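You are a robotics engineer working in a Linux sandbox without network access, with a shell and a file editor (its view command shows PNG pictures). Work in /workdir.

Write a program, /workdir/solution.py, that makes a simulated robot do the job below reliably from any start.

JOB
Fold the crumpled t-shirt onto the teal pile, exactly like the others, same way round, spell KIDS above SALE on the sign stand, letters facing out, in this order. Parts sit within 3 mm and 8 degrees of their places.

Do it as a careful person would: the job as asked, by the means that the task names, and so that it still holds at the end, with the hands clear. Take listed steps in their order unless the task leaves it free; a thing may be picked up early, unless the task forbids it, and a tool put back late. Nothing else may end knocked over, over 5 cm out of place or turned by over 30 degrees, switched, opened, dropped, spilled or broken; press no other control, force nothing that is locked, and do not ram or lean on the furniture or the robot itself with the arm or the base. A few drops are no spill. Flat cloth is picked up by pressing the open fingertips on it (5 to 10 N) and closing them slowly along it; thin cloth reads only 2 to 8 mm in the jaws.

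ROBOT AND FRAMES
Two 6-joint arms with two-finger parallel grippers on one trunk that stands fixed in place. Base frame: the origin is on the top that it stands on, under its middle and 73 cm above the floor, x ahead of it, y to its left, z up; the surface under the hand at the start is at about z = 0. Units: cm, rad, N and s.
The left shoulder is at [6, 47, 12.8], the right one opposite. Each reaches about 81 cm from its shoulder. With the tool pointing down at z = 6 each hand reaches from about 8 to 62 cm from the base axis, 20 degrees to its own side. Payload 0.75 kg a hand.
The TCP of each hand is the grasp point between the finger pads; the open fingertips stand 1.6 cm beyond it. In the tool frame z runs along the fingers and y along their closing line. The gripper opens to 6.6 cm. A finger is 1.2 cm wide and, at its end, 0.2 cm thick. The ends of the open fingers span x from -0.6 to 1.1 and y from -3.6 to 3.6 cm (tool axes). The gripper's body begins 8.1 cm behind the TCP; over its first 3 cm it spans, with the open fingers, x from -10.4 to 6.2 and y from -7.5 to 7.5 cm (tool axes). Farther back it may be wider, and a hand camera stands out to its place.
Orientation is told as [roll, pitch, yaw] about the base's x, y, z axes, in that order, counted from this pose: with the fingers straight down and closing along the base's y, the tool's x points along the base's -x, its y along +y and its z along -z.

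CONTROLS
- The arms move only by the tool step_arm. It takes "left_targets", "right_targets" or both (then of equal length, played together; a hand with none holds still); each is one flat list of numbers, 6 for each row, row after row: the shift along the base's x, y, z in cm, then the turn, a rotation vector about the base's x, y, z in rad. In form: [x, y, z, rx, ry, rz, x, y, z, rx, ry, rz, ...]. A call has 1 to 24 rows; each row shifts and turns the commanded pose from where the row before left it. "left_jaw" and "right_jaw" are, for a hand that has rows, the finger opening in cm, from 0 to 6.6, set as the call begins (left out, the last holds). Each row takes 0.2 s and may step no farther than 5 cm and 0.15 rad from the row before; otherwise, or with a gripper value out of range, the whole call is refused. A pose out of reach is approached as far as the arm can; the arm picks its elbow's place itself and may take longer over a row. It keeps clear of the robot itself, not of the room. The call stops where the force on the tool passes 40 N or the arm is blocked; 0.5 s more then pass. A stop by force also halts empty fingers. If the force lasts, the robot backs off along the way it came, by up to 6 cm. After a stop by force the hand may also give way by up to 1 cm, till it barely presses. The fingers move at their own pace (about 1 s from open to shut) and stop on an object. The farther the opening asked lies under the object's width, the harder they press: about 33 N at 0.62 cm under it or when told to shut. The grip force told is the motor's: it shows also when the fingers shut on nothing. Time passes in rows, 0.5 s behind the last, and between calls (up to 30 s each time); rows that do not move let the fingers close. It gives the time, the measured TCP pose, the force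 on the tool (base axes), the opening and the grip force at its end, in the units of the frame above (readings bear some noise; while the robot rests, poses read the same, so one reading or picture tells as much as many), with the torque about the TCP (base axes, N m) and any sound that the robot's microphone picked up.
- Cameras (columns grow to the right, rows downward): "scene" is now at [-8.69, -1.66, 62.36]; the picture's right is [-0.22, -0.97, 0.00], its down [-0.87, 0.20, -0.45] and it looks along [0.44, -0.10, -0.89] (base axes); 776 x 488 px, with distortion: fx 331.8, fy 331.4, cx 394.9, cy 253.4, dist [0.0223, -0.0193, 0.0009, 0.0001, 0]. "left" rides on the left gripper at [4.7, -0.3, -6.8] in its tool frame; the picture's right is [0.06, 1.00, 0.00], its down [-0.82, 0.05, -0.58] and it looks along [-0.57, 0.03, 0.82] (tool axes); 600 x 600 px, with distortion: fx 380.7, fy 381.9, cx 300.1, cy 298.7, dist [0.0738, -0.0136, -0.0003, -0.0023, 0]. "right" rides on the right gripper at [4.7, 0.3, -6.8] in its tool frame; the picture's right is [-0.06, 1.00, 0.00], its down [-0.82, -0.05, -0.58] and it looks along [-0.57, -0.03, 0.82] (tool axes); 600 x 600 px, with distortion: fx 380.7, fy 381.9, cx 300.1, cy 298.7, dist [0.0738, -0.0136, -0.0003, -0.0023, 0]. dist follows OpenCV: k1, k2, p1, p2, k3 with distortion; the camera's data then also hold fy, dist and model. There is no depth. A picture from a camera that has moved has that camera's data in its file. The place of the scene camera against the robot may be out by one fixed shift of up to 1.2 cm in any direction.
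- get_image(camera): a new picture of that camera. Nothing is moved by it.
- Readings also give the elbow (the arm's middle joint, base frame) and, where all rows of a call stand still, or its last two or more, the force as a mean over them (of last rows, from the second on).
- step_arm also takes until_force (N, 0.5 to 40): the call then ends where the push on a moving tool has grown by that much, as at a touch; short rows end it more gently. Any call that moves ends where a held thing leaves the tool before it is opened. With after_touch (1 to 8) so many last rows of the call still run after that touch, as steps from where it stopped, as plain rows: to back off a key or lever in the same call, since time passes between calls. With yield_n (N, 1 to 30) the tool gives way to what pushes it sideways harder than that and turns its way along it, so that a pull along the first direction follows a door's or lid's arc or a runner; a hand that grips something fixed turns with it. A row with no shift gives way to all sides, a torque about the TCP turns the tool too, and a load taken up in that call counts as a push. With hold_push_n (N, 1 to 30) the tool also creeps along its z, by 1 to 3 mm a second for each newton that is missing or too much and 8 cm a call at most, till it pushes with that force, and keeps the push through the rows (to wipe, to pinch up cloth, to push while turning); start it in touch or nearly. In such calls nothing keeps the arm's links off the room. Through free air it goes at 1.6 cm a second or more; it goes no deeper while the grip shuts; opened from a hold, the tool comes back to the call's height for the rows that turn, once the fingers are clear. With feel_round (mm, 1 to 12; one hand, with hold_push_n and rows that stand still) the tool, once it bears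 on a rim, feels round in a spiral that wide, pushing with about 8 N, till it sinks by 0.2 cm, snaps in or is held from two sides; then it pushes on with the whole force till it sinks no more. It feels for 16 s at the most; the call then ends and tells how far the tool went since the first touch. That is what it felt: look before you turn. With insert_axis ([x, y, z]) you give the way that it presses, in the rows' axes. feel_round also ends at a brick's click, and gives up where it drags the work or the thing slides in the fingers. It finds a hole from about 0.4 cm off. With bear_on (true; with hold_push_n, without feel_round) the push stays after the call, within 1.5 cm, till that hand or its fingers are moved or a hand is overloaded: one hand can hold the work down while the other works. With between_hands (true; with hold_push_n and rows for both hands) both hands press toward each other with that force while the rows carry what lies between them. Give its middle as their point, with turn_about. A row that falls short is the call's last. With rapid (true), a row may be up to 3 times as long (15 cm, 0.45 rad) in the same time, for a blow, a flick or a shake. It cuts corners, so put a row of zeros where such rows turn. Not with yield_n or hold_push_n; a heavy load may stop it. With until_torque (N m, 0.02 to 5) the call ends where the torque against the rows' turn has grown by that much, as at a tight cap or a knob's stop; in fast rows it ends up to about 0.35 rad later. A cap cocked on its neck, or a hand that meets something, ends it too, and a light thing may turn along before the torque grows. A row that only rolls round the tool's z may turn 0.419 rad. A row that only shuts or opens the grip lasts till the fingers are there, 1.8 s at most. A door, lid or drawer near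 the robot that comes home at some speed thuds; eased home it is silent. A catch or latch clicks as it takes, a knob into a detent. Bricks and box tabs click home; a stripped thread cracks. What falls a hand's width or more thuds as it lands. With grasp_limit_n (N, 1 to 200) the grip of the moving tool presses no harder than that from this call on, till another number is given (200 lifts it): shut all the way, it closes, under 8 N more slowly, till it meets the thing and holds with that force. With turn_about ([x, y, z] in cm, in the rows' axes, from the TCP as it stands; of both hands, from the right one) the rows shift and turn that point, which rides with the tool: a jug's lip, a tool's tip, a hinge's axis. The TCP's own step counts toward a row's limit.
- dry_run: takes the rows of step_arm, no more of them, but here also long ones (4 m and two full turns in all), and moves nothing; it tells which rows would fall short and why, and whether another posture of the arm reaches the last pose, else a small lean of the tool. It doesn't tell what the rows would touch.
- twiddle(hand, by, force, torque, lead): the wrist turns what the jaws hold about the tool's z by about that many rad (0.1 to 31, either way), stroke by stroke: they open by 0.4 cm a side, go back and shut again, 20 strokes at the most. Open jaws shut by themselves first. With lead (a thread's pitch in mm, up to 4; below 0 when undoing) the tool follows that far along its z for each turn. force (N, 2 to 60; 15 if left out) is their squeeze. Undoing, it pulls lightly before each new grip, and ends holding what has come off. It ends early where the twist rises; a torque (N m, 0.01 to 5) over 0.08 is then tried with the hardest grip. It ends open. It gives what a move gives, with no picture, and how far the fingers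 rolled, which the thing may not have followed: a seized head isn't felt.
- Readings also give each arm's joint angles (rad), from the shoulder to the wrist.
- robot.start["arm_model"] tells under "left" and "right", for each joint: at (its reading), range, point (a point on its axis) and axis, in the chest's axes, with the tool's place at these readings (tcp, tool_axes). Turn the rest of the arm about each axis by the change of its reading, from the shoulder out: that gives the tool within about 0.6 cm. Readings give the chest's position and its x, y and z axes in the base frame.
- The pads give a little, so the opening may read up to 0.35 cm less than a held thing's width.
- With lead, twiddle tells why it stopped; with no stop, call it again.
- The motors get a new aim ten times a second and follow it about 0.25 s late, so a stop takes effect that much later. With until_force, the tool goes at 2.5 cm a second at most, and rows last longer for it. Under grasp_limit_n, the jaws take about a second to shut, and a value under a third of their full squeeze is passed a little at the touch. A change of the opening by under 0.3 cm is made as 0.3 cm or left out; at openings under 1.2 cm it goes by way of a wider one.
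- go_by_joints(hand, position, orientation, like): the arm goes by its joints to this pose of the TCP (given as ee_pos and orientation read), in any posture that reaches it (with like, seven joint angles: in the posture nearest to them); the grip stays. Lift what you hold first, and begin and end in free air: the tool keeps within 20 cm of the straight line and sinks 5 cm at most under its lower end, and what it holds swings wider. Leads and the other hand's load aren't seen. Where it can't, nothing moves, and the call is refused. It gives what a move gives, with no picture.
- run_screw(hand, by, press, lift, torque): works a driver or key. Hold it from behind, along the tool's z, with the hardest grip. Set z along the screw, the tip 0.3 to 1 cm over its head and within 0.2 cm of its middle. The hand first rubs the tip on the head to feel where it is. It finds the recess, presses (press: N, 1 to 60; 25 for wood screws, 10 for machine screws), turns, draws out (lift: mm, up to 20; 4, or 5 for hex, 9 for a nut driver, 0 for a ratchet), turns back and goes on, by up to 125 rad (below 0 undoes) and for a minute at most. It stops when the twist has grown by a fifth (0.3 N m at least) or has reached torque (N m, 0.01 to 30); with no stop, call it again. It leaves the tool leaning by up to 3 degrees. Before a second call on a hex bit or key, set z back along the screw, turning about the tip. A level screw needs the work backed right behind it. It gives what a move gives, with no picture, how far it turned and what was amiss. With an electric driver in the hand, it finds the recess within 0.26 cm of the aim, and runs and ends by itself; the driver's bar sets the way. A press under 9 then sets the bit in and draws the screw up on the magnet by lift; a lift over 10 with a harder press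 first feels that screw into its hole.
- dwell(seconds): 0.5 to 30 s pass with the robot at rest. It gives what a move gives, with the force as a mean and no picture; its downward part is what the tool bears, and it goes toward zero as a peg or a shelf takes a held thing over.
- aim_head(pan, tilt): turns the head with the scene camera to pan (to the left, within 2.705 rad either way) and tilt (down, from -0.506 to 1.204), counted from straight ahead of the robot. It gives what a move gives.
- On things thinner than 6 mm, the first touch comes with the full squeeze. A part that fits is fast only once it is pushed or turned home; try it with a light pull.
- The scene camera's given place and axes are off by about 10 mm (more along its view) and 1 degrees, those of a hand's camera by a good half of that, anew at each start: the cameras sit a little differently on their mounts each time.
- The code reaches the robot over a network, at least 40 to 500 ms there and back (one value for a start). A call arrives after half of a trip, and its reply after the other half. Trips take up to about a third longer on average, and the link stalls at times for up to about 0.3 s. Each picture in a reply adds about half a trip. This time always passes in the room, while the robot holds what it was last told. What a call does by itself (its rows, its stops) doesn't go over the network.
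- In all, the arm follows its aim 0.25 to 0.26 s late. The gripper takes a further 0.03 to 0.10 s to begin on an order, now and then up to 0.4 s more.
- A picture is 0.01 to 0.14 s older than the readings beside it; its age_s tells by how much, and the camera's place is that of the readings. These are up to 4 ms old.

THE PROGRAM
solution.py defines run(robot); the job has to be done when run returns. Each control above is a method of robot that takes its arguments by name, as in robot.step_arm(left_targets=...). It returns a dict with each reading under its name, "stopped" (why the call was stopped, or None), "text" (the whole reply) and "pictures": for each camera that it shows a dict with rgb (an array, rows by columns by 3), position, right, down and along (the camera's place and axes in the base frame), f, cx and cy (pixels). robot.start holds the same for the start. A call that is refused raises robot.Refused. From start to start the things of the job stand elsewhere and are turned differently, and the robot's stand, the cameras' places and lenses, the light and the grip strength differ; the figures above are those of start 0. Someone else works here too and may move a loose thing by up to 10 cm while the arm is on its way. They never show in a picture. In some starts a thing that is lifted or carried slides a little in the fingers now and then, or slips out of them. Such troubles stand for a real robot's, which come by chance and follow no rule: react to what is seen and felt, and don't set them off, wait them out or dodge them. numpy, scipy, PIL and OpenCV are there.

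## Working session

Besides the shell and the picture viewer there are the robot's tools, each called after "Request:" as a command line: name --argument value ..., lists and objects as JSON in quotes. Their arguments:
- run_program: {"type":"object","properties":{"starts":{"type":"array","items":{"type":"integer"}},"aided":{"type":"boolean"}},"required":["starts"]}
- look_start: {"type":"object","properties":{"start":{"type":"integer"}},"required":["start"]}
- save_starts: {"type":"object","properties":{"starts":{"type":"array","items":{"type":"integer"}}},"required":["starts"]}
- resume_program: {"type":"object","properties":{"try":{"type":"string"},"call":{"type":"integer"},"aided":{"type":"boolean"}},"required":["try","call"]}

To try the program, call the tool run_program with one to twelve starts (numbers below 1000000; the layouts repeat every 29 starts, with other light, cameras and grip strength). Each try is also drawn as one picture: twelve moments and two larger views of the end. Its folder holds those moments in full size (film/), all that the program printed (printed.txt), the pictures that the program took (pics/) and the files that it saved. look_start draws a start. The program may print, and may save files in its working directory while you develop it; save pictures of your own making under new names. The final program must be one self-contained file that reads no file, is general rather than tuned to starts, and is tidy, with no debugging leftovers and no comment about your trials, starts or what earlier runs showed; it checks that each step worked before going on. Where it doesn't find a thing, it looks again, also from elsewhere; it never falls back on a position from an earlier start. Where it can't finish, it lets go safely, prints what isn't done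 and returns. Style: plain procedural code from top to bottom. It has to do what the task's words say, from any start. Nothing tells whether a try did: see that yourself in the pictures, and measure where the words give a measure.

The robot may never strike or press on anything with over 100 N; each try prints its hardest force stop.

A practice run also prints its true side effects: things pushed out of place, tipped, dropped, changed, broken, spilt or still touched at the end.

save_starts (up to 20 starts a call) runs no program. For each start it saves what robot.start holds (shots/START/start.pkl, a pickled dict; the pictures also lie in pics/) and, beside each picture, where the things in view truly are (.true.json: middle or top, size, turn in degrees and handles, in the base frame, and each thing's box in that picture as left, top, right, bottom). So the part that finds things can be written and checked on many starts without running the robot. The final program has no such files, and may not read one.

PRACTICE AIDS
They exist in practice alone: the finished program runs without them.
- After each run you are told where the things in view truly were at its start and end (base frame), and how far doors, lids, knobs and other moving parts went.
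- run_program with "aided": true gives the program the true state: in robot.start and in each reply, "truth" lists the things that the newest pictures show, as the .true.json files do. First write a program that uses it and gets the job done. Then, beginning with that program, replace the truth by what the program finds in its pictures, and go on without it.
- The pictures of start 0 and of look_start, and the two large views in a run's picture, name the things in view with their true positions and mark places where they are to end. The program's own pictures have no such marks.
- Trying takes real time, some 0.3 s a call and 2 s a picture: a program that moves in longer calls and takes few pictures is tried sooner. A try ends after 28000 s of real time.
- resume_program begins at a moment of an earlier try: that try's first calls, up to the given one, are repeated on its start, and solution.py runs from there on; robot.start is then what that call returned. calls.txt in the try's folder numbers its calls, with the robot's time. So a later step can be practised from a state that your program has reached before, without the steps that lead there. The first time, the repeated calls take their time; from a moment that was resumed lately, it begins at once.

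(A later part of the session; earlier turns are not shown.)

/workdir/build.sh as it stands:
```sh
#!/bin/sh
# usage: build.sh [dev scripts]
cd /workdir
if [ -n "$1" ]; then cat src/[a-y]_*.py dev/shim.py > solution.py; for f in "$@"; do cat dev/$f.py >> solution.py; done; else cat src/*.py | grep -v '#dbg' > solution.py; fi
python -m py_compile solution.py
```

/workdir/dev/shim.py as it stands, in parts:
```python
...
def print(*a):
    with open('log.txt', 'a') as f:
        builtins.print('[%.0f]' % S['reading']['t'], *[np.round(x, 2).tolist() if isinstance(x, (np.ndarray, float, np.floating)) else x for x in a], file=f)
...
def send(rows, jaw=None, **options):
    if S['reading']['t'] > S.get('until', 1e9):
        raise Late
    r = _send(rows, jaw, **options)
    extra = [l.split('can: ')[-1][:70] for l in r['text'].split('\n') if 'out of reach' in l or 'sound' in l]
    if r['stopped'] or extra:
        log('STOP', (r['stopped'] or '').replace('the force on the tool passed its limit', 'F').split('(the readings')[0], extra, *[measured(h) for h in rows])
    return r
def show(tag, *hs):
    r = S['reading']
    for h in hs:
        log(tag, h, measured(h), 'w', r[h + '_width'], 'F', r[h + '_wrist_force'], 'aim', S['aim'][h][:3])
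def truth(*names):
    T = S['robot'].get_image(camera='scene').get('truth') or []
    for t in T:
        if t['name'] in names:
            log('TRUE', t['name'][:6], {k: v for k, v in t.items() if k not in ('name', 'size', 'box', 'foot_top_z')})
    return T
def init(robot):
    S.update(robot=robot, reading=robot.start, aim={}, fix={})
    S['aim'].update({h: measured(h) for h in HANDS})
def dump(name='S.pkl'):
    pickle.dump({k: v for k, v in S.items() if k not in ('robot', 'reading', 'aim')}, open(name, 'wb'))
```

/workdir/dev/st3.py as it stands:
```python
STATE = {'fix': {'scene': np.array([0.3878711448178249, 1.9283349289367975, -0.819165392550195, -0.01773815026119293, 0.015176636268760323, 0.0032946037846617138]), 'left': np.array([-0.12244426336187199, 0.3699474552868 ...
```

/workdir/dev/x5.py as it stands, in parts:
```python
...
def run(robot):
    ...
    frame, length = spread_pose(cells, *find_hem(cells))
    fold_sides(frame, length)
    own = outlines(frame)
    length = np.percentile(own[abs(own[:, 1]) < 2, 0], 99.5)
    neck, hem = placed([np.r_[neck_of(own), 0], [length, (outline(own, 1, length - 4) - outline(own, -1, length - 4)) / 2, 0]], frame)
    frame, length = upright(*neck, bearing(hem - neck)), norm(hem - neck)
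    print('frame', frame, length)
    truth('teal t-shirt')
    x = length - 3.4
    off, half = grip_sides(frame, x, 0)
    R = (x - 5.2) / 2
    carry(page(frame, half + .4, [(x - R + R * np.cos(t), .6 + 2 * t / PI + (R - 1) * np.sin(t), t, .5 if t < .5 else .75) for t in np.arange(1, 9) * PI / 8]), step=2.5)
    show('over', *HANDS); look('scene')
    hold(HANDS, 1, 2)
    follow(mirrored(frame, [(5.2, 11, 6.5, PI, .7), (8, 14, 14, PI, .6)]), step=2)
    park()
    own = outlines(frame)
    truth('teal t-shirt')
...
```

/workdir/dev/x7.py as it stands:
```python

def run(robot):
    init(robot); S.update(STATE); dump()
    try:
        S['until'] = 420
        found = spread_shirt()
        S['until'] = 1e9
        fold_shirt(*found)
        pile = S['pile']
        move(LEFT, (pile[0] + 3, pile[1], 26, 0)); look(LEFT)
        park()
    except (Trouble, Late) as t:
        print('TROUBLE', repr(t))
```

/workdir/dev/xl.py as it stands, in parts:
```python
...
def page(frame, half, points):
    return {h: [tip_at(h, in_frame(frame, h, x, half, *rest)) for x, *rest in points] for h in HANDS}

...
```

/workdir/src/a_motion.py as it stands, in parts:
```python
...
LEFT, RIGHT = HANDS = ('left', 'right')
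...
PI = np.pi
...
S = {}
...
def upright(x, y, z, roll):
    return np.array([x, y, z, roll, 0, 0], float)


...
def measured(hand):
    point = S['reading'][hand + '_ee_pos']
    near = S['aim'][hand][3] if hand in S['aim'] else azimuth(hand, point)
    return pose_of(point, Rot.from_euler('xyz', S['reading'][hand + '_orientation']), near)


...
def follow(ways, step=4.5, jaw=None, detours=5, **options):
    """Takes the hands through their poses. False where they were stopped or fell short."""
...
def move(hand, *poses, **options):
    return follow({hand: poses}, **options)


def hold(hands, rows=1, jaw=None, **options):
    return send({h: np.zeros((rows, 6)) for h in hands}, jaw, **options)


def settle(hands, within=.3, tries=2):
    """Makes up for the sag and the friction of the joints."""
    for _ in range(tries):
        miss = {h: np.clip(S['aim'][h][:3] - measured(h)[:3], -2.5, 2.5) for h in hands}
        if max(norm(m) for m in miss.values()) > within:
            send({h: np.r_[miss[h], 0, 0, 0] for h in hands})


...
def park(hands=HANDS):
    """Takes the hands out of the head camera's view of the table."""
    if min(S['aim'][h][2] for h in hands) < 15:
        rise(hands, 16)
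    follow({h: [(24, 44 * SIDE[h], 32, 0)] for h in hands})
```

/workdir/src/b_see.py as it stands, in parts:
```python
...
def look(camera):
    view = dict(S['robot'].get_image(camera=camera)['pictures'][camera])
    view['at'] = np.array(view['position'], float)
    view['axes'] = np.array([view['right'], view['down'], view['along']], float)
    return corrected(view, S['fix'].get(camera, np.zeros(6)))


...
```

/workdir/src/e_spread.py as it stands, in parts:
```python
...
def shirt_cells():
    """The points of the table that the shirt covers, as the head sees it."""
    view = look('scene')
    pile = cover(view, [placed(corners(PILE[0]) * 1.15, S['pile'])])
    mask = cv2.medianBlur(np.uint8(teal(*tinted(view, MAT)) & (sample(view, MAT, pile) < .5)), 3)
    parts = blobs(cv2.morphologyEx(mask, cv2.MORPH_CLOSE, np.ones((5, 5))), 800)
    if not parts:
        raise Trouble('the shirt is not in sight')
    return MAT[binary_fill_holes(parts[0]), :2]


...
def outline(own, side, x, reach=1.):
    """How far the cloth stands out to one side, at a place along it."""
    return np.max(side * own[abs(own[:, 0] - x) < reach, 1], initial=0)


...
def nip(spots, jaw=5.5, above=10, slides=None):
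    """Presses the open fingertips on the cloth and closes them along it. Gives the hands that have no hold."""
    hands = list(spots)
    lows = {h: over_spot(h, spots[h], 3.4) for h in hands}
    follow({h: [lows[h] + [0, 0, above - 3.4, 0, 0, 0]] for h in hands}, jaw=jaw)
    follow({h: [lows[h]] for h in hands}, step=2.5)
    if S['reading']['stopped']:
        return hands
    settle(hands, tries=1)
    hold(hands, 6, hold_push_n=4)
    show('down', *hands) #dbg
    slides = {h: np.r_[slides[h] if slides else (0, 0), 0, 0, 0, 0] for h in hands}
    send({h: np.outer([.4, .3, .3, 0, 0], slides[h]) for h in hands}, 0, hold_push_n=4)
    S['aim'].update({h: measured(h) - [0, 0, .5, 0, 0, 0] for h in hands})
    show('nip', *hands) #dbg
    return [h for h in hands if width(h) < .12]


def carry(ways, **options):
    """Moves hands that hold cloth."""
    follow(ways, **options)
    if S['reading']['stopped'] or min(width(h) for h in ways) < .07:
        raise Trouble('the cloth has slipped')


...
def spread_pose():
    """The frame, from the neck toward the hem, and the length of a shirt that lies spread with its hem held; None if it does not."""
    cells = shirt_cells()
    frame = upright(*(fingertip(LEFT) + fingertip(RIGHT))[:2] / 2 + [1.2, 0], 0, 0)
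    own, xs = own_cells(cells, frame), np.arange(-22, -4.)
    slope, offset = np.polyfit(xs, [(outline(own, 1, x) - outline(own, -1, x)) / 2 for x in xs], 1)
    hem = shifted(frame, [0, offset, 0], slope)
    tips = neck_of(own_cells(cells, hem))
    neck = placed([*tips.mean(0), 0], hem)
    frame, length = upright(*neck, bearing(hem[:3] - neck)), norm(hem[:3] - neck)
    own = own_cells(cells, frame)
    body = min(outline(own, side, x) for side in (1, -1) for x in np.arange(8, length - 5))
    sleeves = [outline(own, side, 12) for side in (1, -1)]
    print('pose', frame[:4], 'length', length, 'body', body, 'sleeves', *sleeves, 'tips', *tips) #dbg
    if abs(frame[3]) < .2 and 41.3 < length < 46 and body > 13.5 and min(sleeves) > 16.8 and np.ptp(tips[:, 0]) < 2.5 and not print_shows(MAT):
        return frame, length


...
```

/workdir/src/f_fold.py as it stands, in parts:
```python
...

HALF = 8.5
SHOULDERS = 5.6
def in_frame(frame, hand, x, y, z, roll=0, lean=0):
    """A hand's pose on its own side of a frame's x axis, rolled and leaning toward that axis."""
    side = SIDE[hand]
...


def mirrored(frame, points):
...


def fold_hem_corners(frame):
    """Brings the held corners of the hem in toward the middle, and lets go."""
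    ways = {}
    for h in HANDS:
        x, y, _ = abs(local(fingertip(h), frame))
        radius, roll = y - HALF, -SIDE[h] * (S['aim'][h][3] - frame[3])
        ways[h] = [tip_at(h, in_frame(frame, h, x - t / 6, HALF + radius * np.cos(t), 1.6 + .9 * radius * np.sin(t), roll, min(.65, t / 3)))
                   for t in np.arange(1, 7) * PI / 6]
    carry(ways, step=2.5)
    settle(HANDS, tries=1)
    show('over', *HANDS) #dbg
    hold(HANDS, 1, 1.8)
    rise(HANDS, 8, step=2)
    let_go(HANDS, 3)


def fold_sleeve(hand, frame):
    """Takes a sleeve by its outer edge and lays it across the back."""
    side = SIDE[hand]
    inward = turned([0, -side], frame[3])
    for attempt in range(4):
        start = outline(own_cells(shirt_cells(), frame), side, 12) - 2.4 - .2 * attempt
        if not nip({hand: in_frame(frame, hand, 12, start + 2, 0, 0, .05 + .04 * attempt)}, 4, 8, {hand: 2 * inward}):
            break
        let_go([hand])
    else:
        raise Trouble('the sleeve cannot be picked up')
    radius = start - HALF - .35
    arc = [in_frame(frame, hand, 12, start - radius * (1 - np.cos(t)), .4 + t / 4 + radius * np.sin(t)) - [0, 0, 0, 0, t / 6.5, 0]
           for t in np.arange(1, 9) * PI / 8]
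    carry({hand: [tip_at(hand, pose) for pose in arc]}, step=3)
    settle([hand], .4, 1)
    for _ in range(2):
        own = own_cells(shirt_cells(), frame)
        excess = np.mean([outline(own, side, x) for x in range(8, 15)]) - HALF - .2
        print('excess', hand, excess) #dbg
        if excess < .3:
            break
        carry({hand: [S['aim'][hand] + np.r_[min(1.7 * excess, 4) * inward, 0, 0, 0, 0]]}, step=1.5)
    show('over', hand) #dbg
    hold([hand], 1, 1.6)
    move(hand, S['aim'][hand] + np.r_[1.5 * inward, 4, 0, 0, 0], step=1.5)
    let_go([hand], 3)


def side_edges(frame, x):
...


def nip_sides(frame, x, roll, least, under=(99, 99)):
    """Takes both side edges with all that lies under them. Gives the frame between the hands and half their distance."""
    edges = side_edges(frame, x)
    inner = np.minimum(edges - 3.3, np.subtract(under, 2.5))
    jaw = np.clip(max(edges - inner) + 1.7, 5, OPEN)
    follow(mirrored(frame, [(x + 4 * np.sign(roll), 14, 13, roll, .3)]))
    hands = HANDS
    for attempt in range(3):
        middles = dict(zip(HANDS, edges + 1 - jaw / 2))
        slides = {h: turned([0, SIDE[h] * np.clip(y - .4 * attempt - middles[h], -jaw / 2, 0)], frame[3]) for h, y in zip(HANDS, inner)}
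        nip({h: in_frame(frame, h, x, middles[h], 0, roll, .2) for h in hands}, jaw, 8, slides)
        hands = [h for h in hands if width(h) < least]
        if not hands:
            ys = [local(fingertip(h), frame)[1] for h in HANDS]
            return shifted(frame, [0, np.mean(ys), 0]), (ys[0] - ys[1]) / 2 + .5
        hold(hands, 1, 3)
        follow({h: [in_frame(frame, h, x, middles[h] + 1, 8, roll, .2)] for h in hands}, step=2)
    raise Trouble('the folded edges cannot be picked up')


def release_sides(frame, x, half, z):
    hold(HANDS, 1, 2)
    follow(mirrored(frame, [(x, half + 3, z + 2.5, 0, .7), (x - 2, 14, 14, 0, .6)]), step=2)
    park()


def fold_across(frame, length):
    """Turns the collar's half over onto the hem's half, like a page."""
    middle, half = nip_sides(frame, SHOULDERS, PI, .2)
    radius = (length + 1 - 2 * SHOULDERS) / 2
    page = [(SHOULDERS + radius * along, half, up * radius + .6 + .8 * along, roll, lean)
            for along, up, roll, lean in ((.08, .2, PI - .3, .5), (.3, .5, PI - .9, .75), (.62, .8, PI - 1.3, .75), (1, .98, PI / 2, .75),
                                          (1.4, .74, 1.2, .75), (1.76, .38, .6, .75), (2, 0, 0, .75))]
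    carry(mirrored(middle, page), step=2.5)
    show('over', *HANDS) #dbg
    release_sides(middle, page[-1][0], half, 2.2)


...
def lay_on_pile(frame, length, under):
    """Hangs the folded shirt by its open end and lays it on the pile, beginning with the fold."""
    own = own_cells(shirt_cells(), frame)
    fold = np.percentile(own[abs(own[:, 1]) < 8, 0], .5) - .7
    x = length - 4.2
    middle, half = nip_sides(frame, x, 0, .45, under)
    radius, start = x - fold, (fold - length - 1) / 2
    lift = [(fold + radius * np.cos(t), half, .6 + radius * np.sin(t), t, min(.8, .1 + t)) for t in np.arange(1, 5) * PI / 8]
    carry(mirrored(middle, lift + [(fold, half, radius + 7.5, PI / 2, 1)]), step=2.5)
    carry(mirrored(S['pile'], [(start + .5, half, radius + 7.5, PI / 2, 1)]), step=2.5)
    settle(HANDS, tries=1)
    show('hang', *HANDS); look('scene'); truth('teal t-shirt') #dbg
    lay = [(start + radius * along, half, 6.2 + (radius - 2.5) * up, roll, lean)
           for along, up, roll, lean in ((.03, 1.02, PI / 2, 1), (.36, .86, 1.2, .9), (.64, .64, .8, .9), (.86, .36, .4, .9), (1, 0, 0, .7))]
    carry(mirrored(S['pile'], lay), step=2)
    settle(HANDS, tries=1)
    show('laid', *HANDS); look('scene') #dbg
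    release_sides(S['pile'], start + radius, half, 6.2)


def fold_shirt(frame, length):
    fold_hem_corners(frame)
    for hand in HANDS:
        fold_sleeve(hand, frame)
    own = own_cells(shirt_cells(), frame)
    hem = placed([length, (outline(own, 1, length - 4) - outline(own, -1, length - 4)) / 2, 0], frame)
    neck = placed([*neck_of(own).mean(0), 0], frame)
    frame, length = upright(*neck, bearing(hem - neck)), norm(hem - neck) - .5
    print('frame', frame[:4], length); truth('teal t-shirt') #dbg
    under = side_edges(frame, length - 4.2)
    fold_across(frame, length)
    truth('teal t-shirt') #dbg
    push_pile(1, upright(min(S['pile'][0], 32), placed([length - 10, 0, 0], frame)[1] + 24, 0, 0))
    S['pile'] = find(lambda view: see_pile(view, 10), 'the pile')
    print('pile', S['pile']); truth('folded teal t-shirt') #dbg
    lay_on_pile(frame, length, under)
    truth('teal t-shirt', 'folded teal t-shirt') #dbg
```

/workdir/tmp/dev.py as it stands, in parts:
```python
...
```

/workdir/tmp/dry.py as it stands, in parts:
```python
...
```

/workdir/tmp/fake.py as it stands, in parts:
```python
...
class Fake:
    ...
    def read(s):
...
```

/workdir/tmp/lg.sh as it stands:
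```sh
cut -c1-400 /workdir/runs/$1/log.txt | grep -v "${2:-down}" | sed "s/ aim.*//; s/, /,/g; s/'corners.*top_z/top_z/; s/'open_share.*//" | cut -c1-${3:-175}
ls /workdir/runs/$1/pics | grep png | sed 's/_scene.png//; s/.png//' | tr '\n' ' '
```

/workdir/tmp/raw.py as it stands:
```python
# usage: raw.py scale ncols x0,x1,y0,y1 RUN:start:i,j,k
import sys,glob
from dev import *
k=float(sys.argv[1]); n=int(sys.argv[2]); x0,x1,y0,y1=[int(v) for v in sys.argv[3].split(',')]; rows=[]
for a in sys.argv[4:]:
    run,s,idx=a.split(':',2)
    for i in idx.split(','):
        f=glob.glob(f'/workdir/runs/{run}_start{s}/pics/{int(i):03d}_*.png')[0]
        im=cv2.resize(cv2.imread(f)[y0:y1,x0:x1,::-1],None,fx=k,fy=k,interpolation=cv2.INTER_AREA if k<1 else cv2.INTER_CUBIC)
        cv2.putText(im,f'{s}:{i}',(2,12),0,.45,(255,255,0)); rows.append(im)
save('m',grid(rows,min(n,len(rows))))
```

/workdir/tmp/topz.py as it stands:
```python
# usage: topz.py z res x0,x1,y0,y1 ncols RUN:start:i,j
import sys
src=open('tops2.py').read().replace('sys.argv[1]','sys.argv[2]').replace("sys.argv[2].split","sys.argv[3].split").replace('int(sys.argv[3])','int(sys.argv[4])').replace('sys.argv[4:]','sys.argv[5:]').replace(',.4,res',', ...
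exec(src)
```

```bash
cd /workdir
python - <<'E'
s=open('src/f_fold.py').read()
s=s.replace('HALF = 8.5','HALF = 8.6')
s=s.replace("radius, roll = y - HALF,","radius, roll = y - HALF + .4,").replace("HALF + radius * np.cos(t), 1.6 + .9","y - radius * (1 - np.cos(t)), 2 + .85")
s=s.replace("side, 12) - 2.4 - .2 * attempt","side, 14) - 2.4 - .2 * attempt").replace("in_frame(frame, hand, 12, start + 2,","in_frame(frame, hand, 14, start + 2,")
s=s.replace("in_frame(frame, hand, 12, start - radius * (1 - np.cos(t)), .4 + t / 4","in_frame(frame, hand, 13 + np.cos(t), start - radius * (1 - np.cos(t)), .4 + t / 2.5")
s=s.replace("for x in range(8, 15)]) - HALF - .2","for x in range(10, 17)]) - HALF - .2")
s=s.replace("(ys[0] - ys[1]) / 2 + .5","(ys[0] - ys[1]) / 2 + 1")
s=s.replace("""    hold(HANDS, 1, 2)
    follow(mirrored(frame, [(x, half + 3, z + 2.5, 0, .7),""","""    send({h: in_frame(upright(0, 0, 0, frame[3]), h, 0, -.4, .5) * [1, 1, 1, 0, 0, 0] for h in HANDS}, 3.2)
    hold(HANDS, 2)
    S['aim'].update({h: measured(h) for h in HANDS})
    follow(mirrored(frame, [(x, half + 3, z + 3.2, 0, .7),""")
s=s.replace("radius = (length + 1 - 2 * SHOULDERS) / 2","radius = (length + 3.5 - 2 * SHOULDERS) / 2")
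s=s.replace("up * radius + .6 + .8 * along","up * (radius - 1) + .6 + 1.5 * along")
s=s.replace("""step=2.5)
    show('over', *HANDS) #dbg
    release_sides(middle, page[-1][0], half, 2.2)""","""step=2.5)
    settle(HANDS, tries=1)
    show('over', *HANDS); look('scene') #dbg
    release_sides(middle, *page[-1][:3])""")
s=s.replace("x = length - 4.2\n","x = length - 3.4\n").replace("side_edges(frame, length - 4.2)","side_edges(frame, length - 3.4)")
s=s.replace("radius, start = x - fold, (fold - length - 1) / 2","radius, start = x - fold, (fold - length - 3) / 2")
open('src/f_fold.py','w').write(s)
s=open('src/e_spread.py').read()
s=s.replace("outline(own, side, 12) for side","outline(own, side, 14) for side")
open('src/e_spread.py','w').write(s)
s=open('dev/shim.py').read()
s=s.replace("    if r['stopped'] or extra:","    if r['stopped'] and 'force' in r['stopped']:\n        builtins.print(r['text'], file=open('stops.txt', 'a'))\n    if r['stopped'] or extra:")
open('dev/shim.py','w').write(s)
s=open('dev/x7.py').read()
s=s.replace("move(LEFT, (pile[0] + 3, pile[1], 26, 0)); look(LEFT)\n        park()","look('scene')")
open('dev/x7.py','w').write(s)
E
grep -n "radius" src/f_fold.py | cut -c1-190; ./build.sh st3 x7; cd tmp; python dry.py 033 3 230 "see_pile=lambda *a: upright(32,20,0,0)
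print_shows=lambda g:False
_o=outline
def outline(own,side,x,reach=1.):
    return _o(own,side,x,reach) if S['reading']['t']<50 else 9.
_s=shirt_cells
def shirt_cells():
    c=_s()
    return c if S['reading']['t']<90 else c[c[:,0]>37]" 2>&1 | cut -c1-150 | grep -v "^ \[\|outline\|excess\|down"
```

```text
24:        radius, roll = y - HALF + .4, -SIDE[h] * (S['aim'][h][3] - frame[3])
25:        ways[h] = [tip_at(h, in_frame(frame, h, x - t / 6, y - radius * (1 - np.cos(t)), 2 + .85 * radius * np.sin(t), roll, min(.65, t / 3)))
46:    radius = start - HALF - .35
47:    arc = [in_frame(frame, hand, 13 + np.cos(t), start - radius * (1 - np.cos(t)), .4 + t / 2.5 + radius * np.sin(t)) - [0, 0, 0, 0, t / 6.5, 0]
101:    radius = (length + 3.5 - 2 * SHOULDERS) / 2
102:    page = [(SHOULDERS + radius * along, half, up * (radius - 1) + .6 + 1.5 * along, roll, lean)
144:    radius, start = x - fold, (fold - length - 3) / 2
145:    lift = [(fold + radius * np.cos(t), half, .6 + radius * np.sin(t), t, min(.8, .1 + t)) for t in np.arange(1, 5) * PI / 8]
146:    carry(mirrored(middle, lift + [(fold, half, radius + 7.5, PI / 2, 1)]), step=2.5)
147:    carry(mirrored(S['pile'], [(start + .5, half, radius + 7.5, PI / 2, 1)]), step=2.5)
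150:    lay = [(start + radius * along, half, 6.2 + (radius - 2.5) * up, roll, lean)
155:    release_sides(S['pile'], start + radius, half, 6.2)
[0] hem [57.8  -2.94] 0.03490658503988659 1.0079167449727495
nip left [55.08 10.28  3.4   0.03  0.35  0.01]
nip right [ 56.   -16.59   3.4    0.03   0.1    0.  ]
[12] sag 26.5 26.47431227342808 46.015079796421254 3.5
[13] sag 30.0 29.973654510039513 46.01994336459653 0.0
[20] pose [14.16 -6.16  0.    0.07] length 43.65792921390112 body 15.385904003415277 sleeves 20.51349503503586 17.408840828484195 tips [-43.36   4.22]
over left [56.58  0.01  3.14 -0.    0.17 -0.73]
over right [54.85 -4.38  3.26 -0.   -0.04  0.65]
nip left [26.8  13.09  3.4   0.07  0.   -0.05]
over left [ 27.39 -13.33   3.1    0.07  -0.27  -0.46]
nip right [ 28.61 -11.9    3.4    0.07  -0.     0.05]
over right [ 27.69 -16.56   3.07   0.07  -0.48   0.  ]
[70] frame [14.19 -6.17  0.    0.07] 43.13090729816311
nip left [19.31  0.61  3.4  -3.07  0.01 -0.2 ]
nip right [ 20.24 -12.13   3.4    3.21  -0.01   0.2 ]
over left [54.52  4.95  4.77  0.07  0.05 -0.75]
over right [ 55.7  -11.33   4.77   0.07  -0.05   0.75]
pushed left [32.   30.44  2.6   1.57  0.   -0.45]
[115] pile [32. 20.  0.  0.  0.  0.]
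nip left [52.47  3.04  3.4   0.07  0.26 -0.18]
nip right [54.11 -9.67  3.4   0.07  0.04  0.2 ]
hang left [20.54 28.43 25.88 -1.57 -0.   -1.  ]
hang right [20.54 11.57 25.88  1.57  0.    1.  ]
laid left [37.56 28.11  7.42  0.   -0.   -0.7 ]
laid right [37.56 11.89  7.42 -0.   -0.    0.7 ]
```

Request:
resume_program --try "029_start3" --call 194 --aided true

```text
start 3: the program ran to its end; ended at 455 s after 102 calls; force stops 0; side effects: sale tee pile was pushed out of place; picture: runs/038_start3/film.png
truly, at the start (base frame, cm): teal t-shirt middle [32.8, -4.9, 3.0], its own corners (two of the hem, then the upper outer ends) [[32.0, 2.2, 0.2], [32.6, -3.3, 0.1], [22.6, -8.5, 0.1], [40.3, 1.1, 0.1]], the middle of its top edge [30.1, -13.6, 0.4], 20% lying open; sign stand middle [36.2, 25.8, 2.7], turned -87.0 degrees; letter block middle [39.9, -35.4, 2.0], turned -87.0 degrees; letter block middle [33.1, -40.6, 2.0], turned -87.0 degrees; letter block middle [39.9, -45.8, 2.0], turned -99.0 degrees; letter block middle [33.1, -30.2, 2.0], turned -83.0 degrees; letter block middle [27.8, -43.1, 1.5], turned -61.0 degrees; letter block middle [39.9, -40.6, 2.0], turned -83.0 degrees; letter block middle [33.1, -35.4, 2.0], turned -99.0 degrees; letter block middle [39.9, -30.2, 2.0], turned -99.0 degrees; folded teal t-shirt middle [31.9, 46.6, 3.1], turned -88.0 degrees; folded teal t-shirt middle [32.3, 46.3, 1.0], turned -89.0 degrees; letter tray middle [36.5, -38.0, 0.6], turned -90.0 degrees; sorting tub middle [56.5, 42.0, 3.0], turned -90.0 degrees; orange shorts middle [56.7, -42.9, 3.6], its own corners (two of the hem, then the upper outer ends) [[61.5, -46.9, 0.5], [59.5, -35.9, 0.5], [61.8, -34.2, 3.0], [65.8, -47.2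, 0.9]], the middle of its top edge [57.5, -34.4, 4.9], 19% lying open; sorting tub middle [56.5, -42.0, 3.0], turned -90.0 degrees
truly, at the end (base frame, cm): teal t-shirt middle [29.4, 16.7, 5.0], its own corners (two of the hem, then the upper outer ends) [[35.7, 11.0, 5.0], [29.7, 5.5, 1.6], [35.8, 7.5, 7.4], [27.5, 24.1, 5.2]], the middle of its top edge [38.1, 18.3, 4.7], 31% lying open; sign stand middle [10.8, 27.9, 2.7], turned -90.0 degrees; letter block middle [39.9, -35.4, 2.0], turned -87.0 degrees; letter block middle [33.1, -40.6, 2.0], turned -87.0 degrees; letter block middle [39.9, -45.8, 2.0], turned -99.0 degrees; letter block middle [33.1, -30.2, 2.0], turned -83.0 degrees; letter block middle [27.8, -43.1, 1.5], turned -61.0 degrees; letter block middle [39.9, -40.6, 2.0], turned -83.0 degrees; letter block middle [33.1, -35.4, 2.0], turned -99.0 degrees; letter block middle [39.9, -30.2, 2.0], turned -99.0 degrees; letter tray middle [36.5, -38.0, 0.6], turned -90.0 degrees; folded teal t-shirt middle [30.6, 19.3, 3.1], turned -94.0 degrees; folded teal t-shirt middle [30.7, 18.5, 1.0], turned -94.0 degrees; orange shorts middle [56.7, -42.9, 3.6], its own corners (two of the hem, then the upper outer ends) [[61.5, -46.9, 0.5], [59.5, -35.9, 0.5], [61.8, -34.2, 3.0], [65.8, -47.2, 0.9]], the middle of its top edge [57.5, -34.4, 4.9], 19% lying open; sorting tub middle [56.5, 42.0, 3.0], turned -90.0 degrees; sorting tub middle [56.5, -42.0, 3.0], turned -90.0 degrees
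```

```bash
cd /workdir/tmp; sh lg.sh 038_start3 'down\|^$' 200; cat ../runs/038_start3/stops.txt | cut -c1-300 | head -20
```

```text
[302] hem [57.79,-2.95] 0.03 1.01
[316] nip left [55.39,9.83,2.15,0.03,0.36,0.02] w 0.28 F [-5.0,4.1,4.8]
[316] nip right [55.84,-15.99,1.87,0.04,0.1,0.0] w 0.53 F [-7.4,-4.0,5.1]
[321] sag 26.5 26.08 0.75 0.04
[327] pose [14.93,-8.54,0.0,0.1] length 42.78 body 15.56 sleeves 20.55 17.46 tips [-42.56,4.37] [-43.0,-5.3]
[332] over left [57.27,0.06,3.67,0.03,0.21,-0.73] w 0.25 F [3.9,-0.7,11.4]
[332] over right [54.85,-8.6,3.25,-0.01,-0.07,0.63] w 0.28 F [-1.1,-0.3,0.7]
[347] nip left [27.03,10.72,2.32,0.11,0.0,-0.05] w 0.28 F [-2.2,4.5,5.9]
[352] excess left 0.48
[353] excess left 0.18
[353] over left [27.53,-7.5,3.37,0.11,-0.38,-0.22] w 0.25 F [-2.1,4.0,8.7]
[369] nip right [30.21,-22.57,1.97,0.1,-0.01,0.05] w 0.28 F [-4.3,-4.1,7.7]
[371] excess right 0.27
[371] over right [27.85,-10.33,3.06,0.1,-0.48,-0.01] w 0.28 F [-4.4,-3.9,0.8]
[378] frame [15.79,-8.26,0.0,0.1] 41.4
[378] TRUE teal t {'centre': [34.8,-6.3,0.9],top_z': 3.7,'own_corners': [[55.4,-3.7,1.3],[51.0,-4.8,1.0],[22.5,-15.3,1.6],[26.7,-5.1,2.2]],'lies_open': 0.49,'neck': [16.3,-7.6,0.2]}
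[378] outline [[9.0,9.3,9.1,9.0,8.8,9.0,8.9,8.5,8.3,8.0,7.4,0.0],[10.1,10.1,9.7,9.1,8.5,8.2,8.0,8.5,8.6,8.3,7.0,0.0]] [0.81,43.3]
[378] outline [[9.0,9.3,9.1,9.0,8.8,9.0,8.9,8.5,8.3,8.2,7.4,0.0],[10.1,10.1,9.7,9.1,8.5,8.2,8.0,8.5,8.6,8.3,7.0,0.0]] [0.81,43.3]
[392] nip left [20.92,-1.03,2.62,-3.05,0.01,-0.19] w 0.45 F [-1.4,4.6,5.0]
[392] nip right [21.79,-15.23,2.08,3.24,-0.03,0.18] w 0.39 F [-2.2,-4.8,4.8]
[400] over left [53.95,3.82,4.78,0.09,0.05,-0.73] w 0.36 F [-6.6,3.7,1.0]
[400] over right [55.76,-13.62,4.82,0.1,-0.09,0.72] w 0.34 F [-8.3,-1.9,0.7]
[407] TRUE teal t {'centre': [48.4,-4.8,1.6],top_z': 5.1,'own_corners': [[56.1,-3.7,0.9],[51.7,-5.1,0.8],[55.0,-13.5,3.7],[47.0,-0.7,0.7]],'lies_open': 0.29,'neck': [54.5,-4.8,0.6]}
[418] pushed left [31.54,29.49,2.4,1.56,0.01,-0.43] w 6.55 F [-2.6,1.0,3.1]
[424] pile [31.3,18.25,0.0,-0.02,0.0,0.0]
[424] TRUE folded {'centre': [30.6,19.3,3.1],'yaw': -94.0,'tilt': 0}
[424] TRUE folded {'centre': [30.7,18.5,1.0],'yaw': -94.0,'tilt': 0}
[424] outline [[0.0,0.0,0.0,0.0,0.0,0.0,11.5,11.3,10.9,10.5,9.1,7.2],[0.0,0.0,0.0,0.0,0.0,0.0,10.6,10.3,9.9,11.7,12.1,11.0]] [24.18,46.66]
[434] nip left [52.53,1.6,2.98,0.08,0.28,-0.19] w 0.64 F [2.0,-3.3,7.4]
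[434] nip right [54.62,-11.43,2.14,0.1,-0.01,0.21] w 0.73 F [-7.6,-5.4,3.7]
[442] hang left [21.37,27.09,22.97,-1.58,-0.02,-1.0] w 0.45 F [1.6,-2.7,1.9]
[442] hang right [21.18,10.04,22.46,1.56,0.0,0.98] w 0.7 F [-1.9,-1.7,-1.9]
[442] TRUE teal t {'centre': [23.6,16.9,12.7],top_z': 27.4,'own_corners': [[35.3,10.6,5.2],[30.7,11.2,5.3],[21.2,9.3,23.5],[22.1,23.0,13.8]],'lies_open': 0.28,'neck': [24.0,19.2,24.3]}
[447] laid left [35.5,26.49,7.41,-0.02,-0.02,-0.7] w 0.45 F [-3.2,1.4,1.0]
[447] laid right [35.29,9.86,7.28,-0.01,0.0,0.69] w 0.7 F [-5.0,-6.2,0.1]
[455] TRUE teal t {'centre': [29.4,16.7,5.0],top_z': 8.7,'own_corners': [[35.7,11.0,5.0],[29.7,5.5,1.6],[35.8,7.5,7.4],[27.5,24.1,5.2]],'lies_open': 0.31,'neck': [38.1,18.3,4.7]}
[455] TRUE folded {'centre': [30.6,19.3,3.1],'yaw': -94.0,'tilt': 0}
[455] TRUE folded {'centre': [30.7,18.5,1.0],'yaw': -94.0,'tilt': 0}
230 231 240 241 244 245 253 261 263 269 276 282 283 284 285 297 302 311 312 313 314 324 325 328 333 334 cat: ../runs/038_start3/stops.txt: No such file or directory
```

```bash
cd /workdir/tmp; cat > stack.py <<'E'
# stack m0.png m1.png .. vertically
import sys,cv2,numpy as np
I=[cv2.imread(f) for f in sys.argv[1:]]; w=max(i.shape[1] for i in I)
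cv2.imwrite('m.png',np.vstack([np.pad(i,((0,0),(0,w-i.shape[1]),(0,0))) for i in I]))
E
python tops2.py .15 12,68,-28,16 5 038:3:253,269,285,297,302; cp m.png m0.png; python raw.py 1.4 4 140,400,100,330 038:3:325,328,333; cp m.png m1.png; python stack.py m0.png m1.png
```

```text
(no output)
```

View /workdir/tmp/m.png

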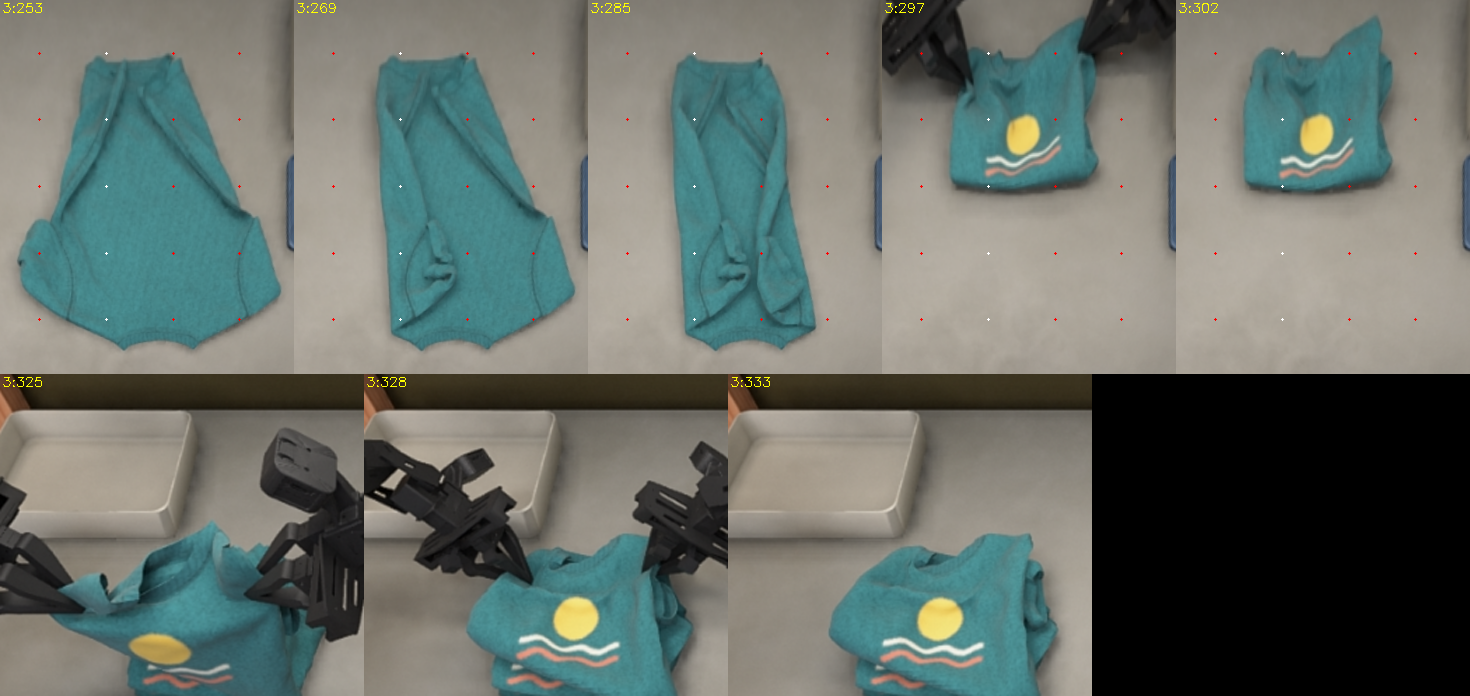

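```bash
cd /workdir; grep -n "" runs/038_start3/calls.txt | awk '$2>370 && $2<384' | cut -c1-60
cat > dev/p0.py <<'E'

FRAME, LENGTH = upright(15.79, -8.26, 0, .1), 41.4

def turn_page(x, path, extra=1., roll=PI):
    middle, half = nip_sides(FRAME, x, roll, .2)
    half += extra - 1
    end = LENGTH + 3 - x
    page = [(px if px > 0 else end + px, half, *rest) for px, *rest in path]
    k = len(page) // 2
    carry(mirrored(middle, page[:k + 1]), step=2.5)
    look('scene')
    carry(mirrored(middle, page[k + 1:]), step=2.5)
    settle(HANDS, tries=1)
    show('over', *HANDS); look('scene')
    release_sides(middle, *page[-1][:3])
    side_edges(FRAME, 30); truth('teal t-shirt')
E
cat > dev/p1.py <<'E'

def run(robot):
    init(robot); S.update(STATE); dump()
    turn_page(4.6, [(5.2, 3, PI - .4, .5), (7.5, 6, PI - 1.1, .75), (12, 7.5, 1.4, .75), (22, 7.5, 1, .75), (-5, 7, .8, .75), (-1.5, 5, .4, .75), (0, 3.2, 0, .75)], .7)
E
./build.sh st3 p0 p1
```

```text
238:238 371.1 s step_arm
239:239 371.2 s get_image
240:240 372.7 s step_arm
241:241 373.9 s step_arm
242:242 375.0 s step_arm
243:243 376.0 s step_arm
244:244 378.4 s step_arm
245:245 378.5 s get_image
246:246 378.7 s get_image
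247:247 378.9 s get_image
248:248 379.0 s get_image
```

```bash
cd /workdir; ls; ls src dev tmp; wc -l src/*.py; cat dev/p0.py dev/p1.py dev/st3.py; cat build.sh
```

```text
__pycache__
build.sh
dev
pics
runs
shots
solution.py
src
start0
tmp
dev:
e1.py
e10.py
e11.py
e12.py
e13.py
e14.py
e15.py
e16.py
e17.py
e18.py
e19.py
e2.py
e20.py
e21.py
e22.py
e3.py
e4.py
e5.py
e6.py
e7.py
e8.py
e9.py
g1.py
lib0.py
lib1.py
lib2.py
p0.py
p1.py
r1.py
shim.py
st20.py
st3.py
x1.py
x2.py
x3.py
x4.py
x5.py
x6.py
x7.py
xl.py

src:
a_motion.py
b_see.py
c_things.py
d_stand.py
e_spread.py
f_fold.py

tmp:
cl.py
common.py
dev.py
dry.py
fake.py
fit0.py
fit1.py
fits.pkl
lg.sh
m.png
m0.png
m1.png
m2.png
m3.png
m4.png
mont.py
nips.py
raw.py
show.py
stack.py
t.py
t2.py
top.py
tops.py
tops2.py
topz.py
  218 src/a_motion.py
  134 src/b_see.py
  153 src/c_things.py
   59 src/d_stand.py
  263 src/e_spread.py
  174 src/f_fold.py
 1001 total

FRAME, LENGTH = upright(15.79, -8.26, 0, .1), 41.4

def turn_page(x, path, extra=1., roll=PI):
    middle, half = nip_sides(FRAME, x, roll, .2)
    half += extra - 1
    end = LENGTH + 3 - x
    page = [(px if px > 0 else end + px, half, *rest) for px, *rest in path]
    k = len(page) // 2
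    carry(mirrored(middle, page[:k + 1]), step=2.5)
    look('scene')
    carry(mirrored(middle, page[k + 1:]), step=2.5)
    settle(HANDS, tries=1)
    show('over', *HANDS); look('scene')
    release_sides(middle, *page[-1][:3])
    side_edges(FRAME, 30); truth('teal t-shirt')

def run(robot):
    init(robot); S.update(STATE); dump()
    turn_page(4.6, [(5.2, 3, PI - .4, .5), (7.5, 6, PI - 1.1, .75), (12, 7.5, 1.4, .75), (22, 7.5, 1, .75), (-5, 7, .8, .75), (-1.5, 5, .4, .75), (0, 3.2, 0, .75)], .7)

STATE = {'fix': {'scene': np.array([0.3878711448178249, 1.9283349289367975, -0.819165392550195, -0.01773815026119293, 0.015176636268760323, 0.0032946037846617138]), 'left': np.array([-0.12244426336187199, 0.3699474552868257, -0.3001606607457653, 0.0010968013329942007, -0.00072765723816527, 0.002667861376339073]), 'right': np.array([-0.3699923107728807, 0.2741267826677809, -0.2373072525292411, 0.0014422143862348486, 0.0012975029016652855, 0.005524719046193761])}, 'table': np.array([158.0, 151.99365234375, 142.6865234375]), 'pile': np.array([32.63651914626491, 45.923399246704335, 0.0, 0.02700617283950635, 0.0, 0.0]), 'lane': -4.0}
#!/bin/sh
# usage: build.sh [dev scripts]
cd /workdir
if [ -n "$1" ]; then cat src/[a-y]_*.py dev/shim.py > solution.py; for f in "$@"; do cat dev/$f.py >> solution.py; done; else cat src/*.py | grep -v '#dbg' > solution.py; fi
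python -m py_compile solution.py
```

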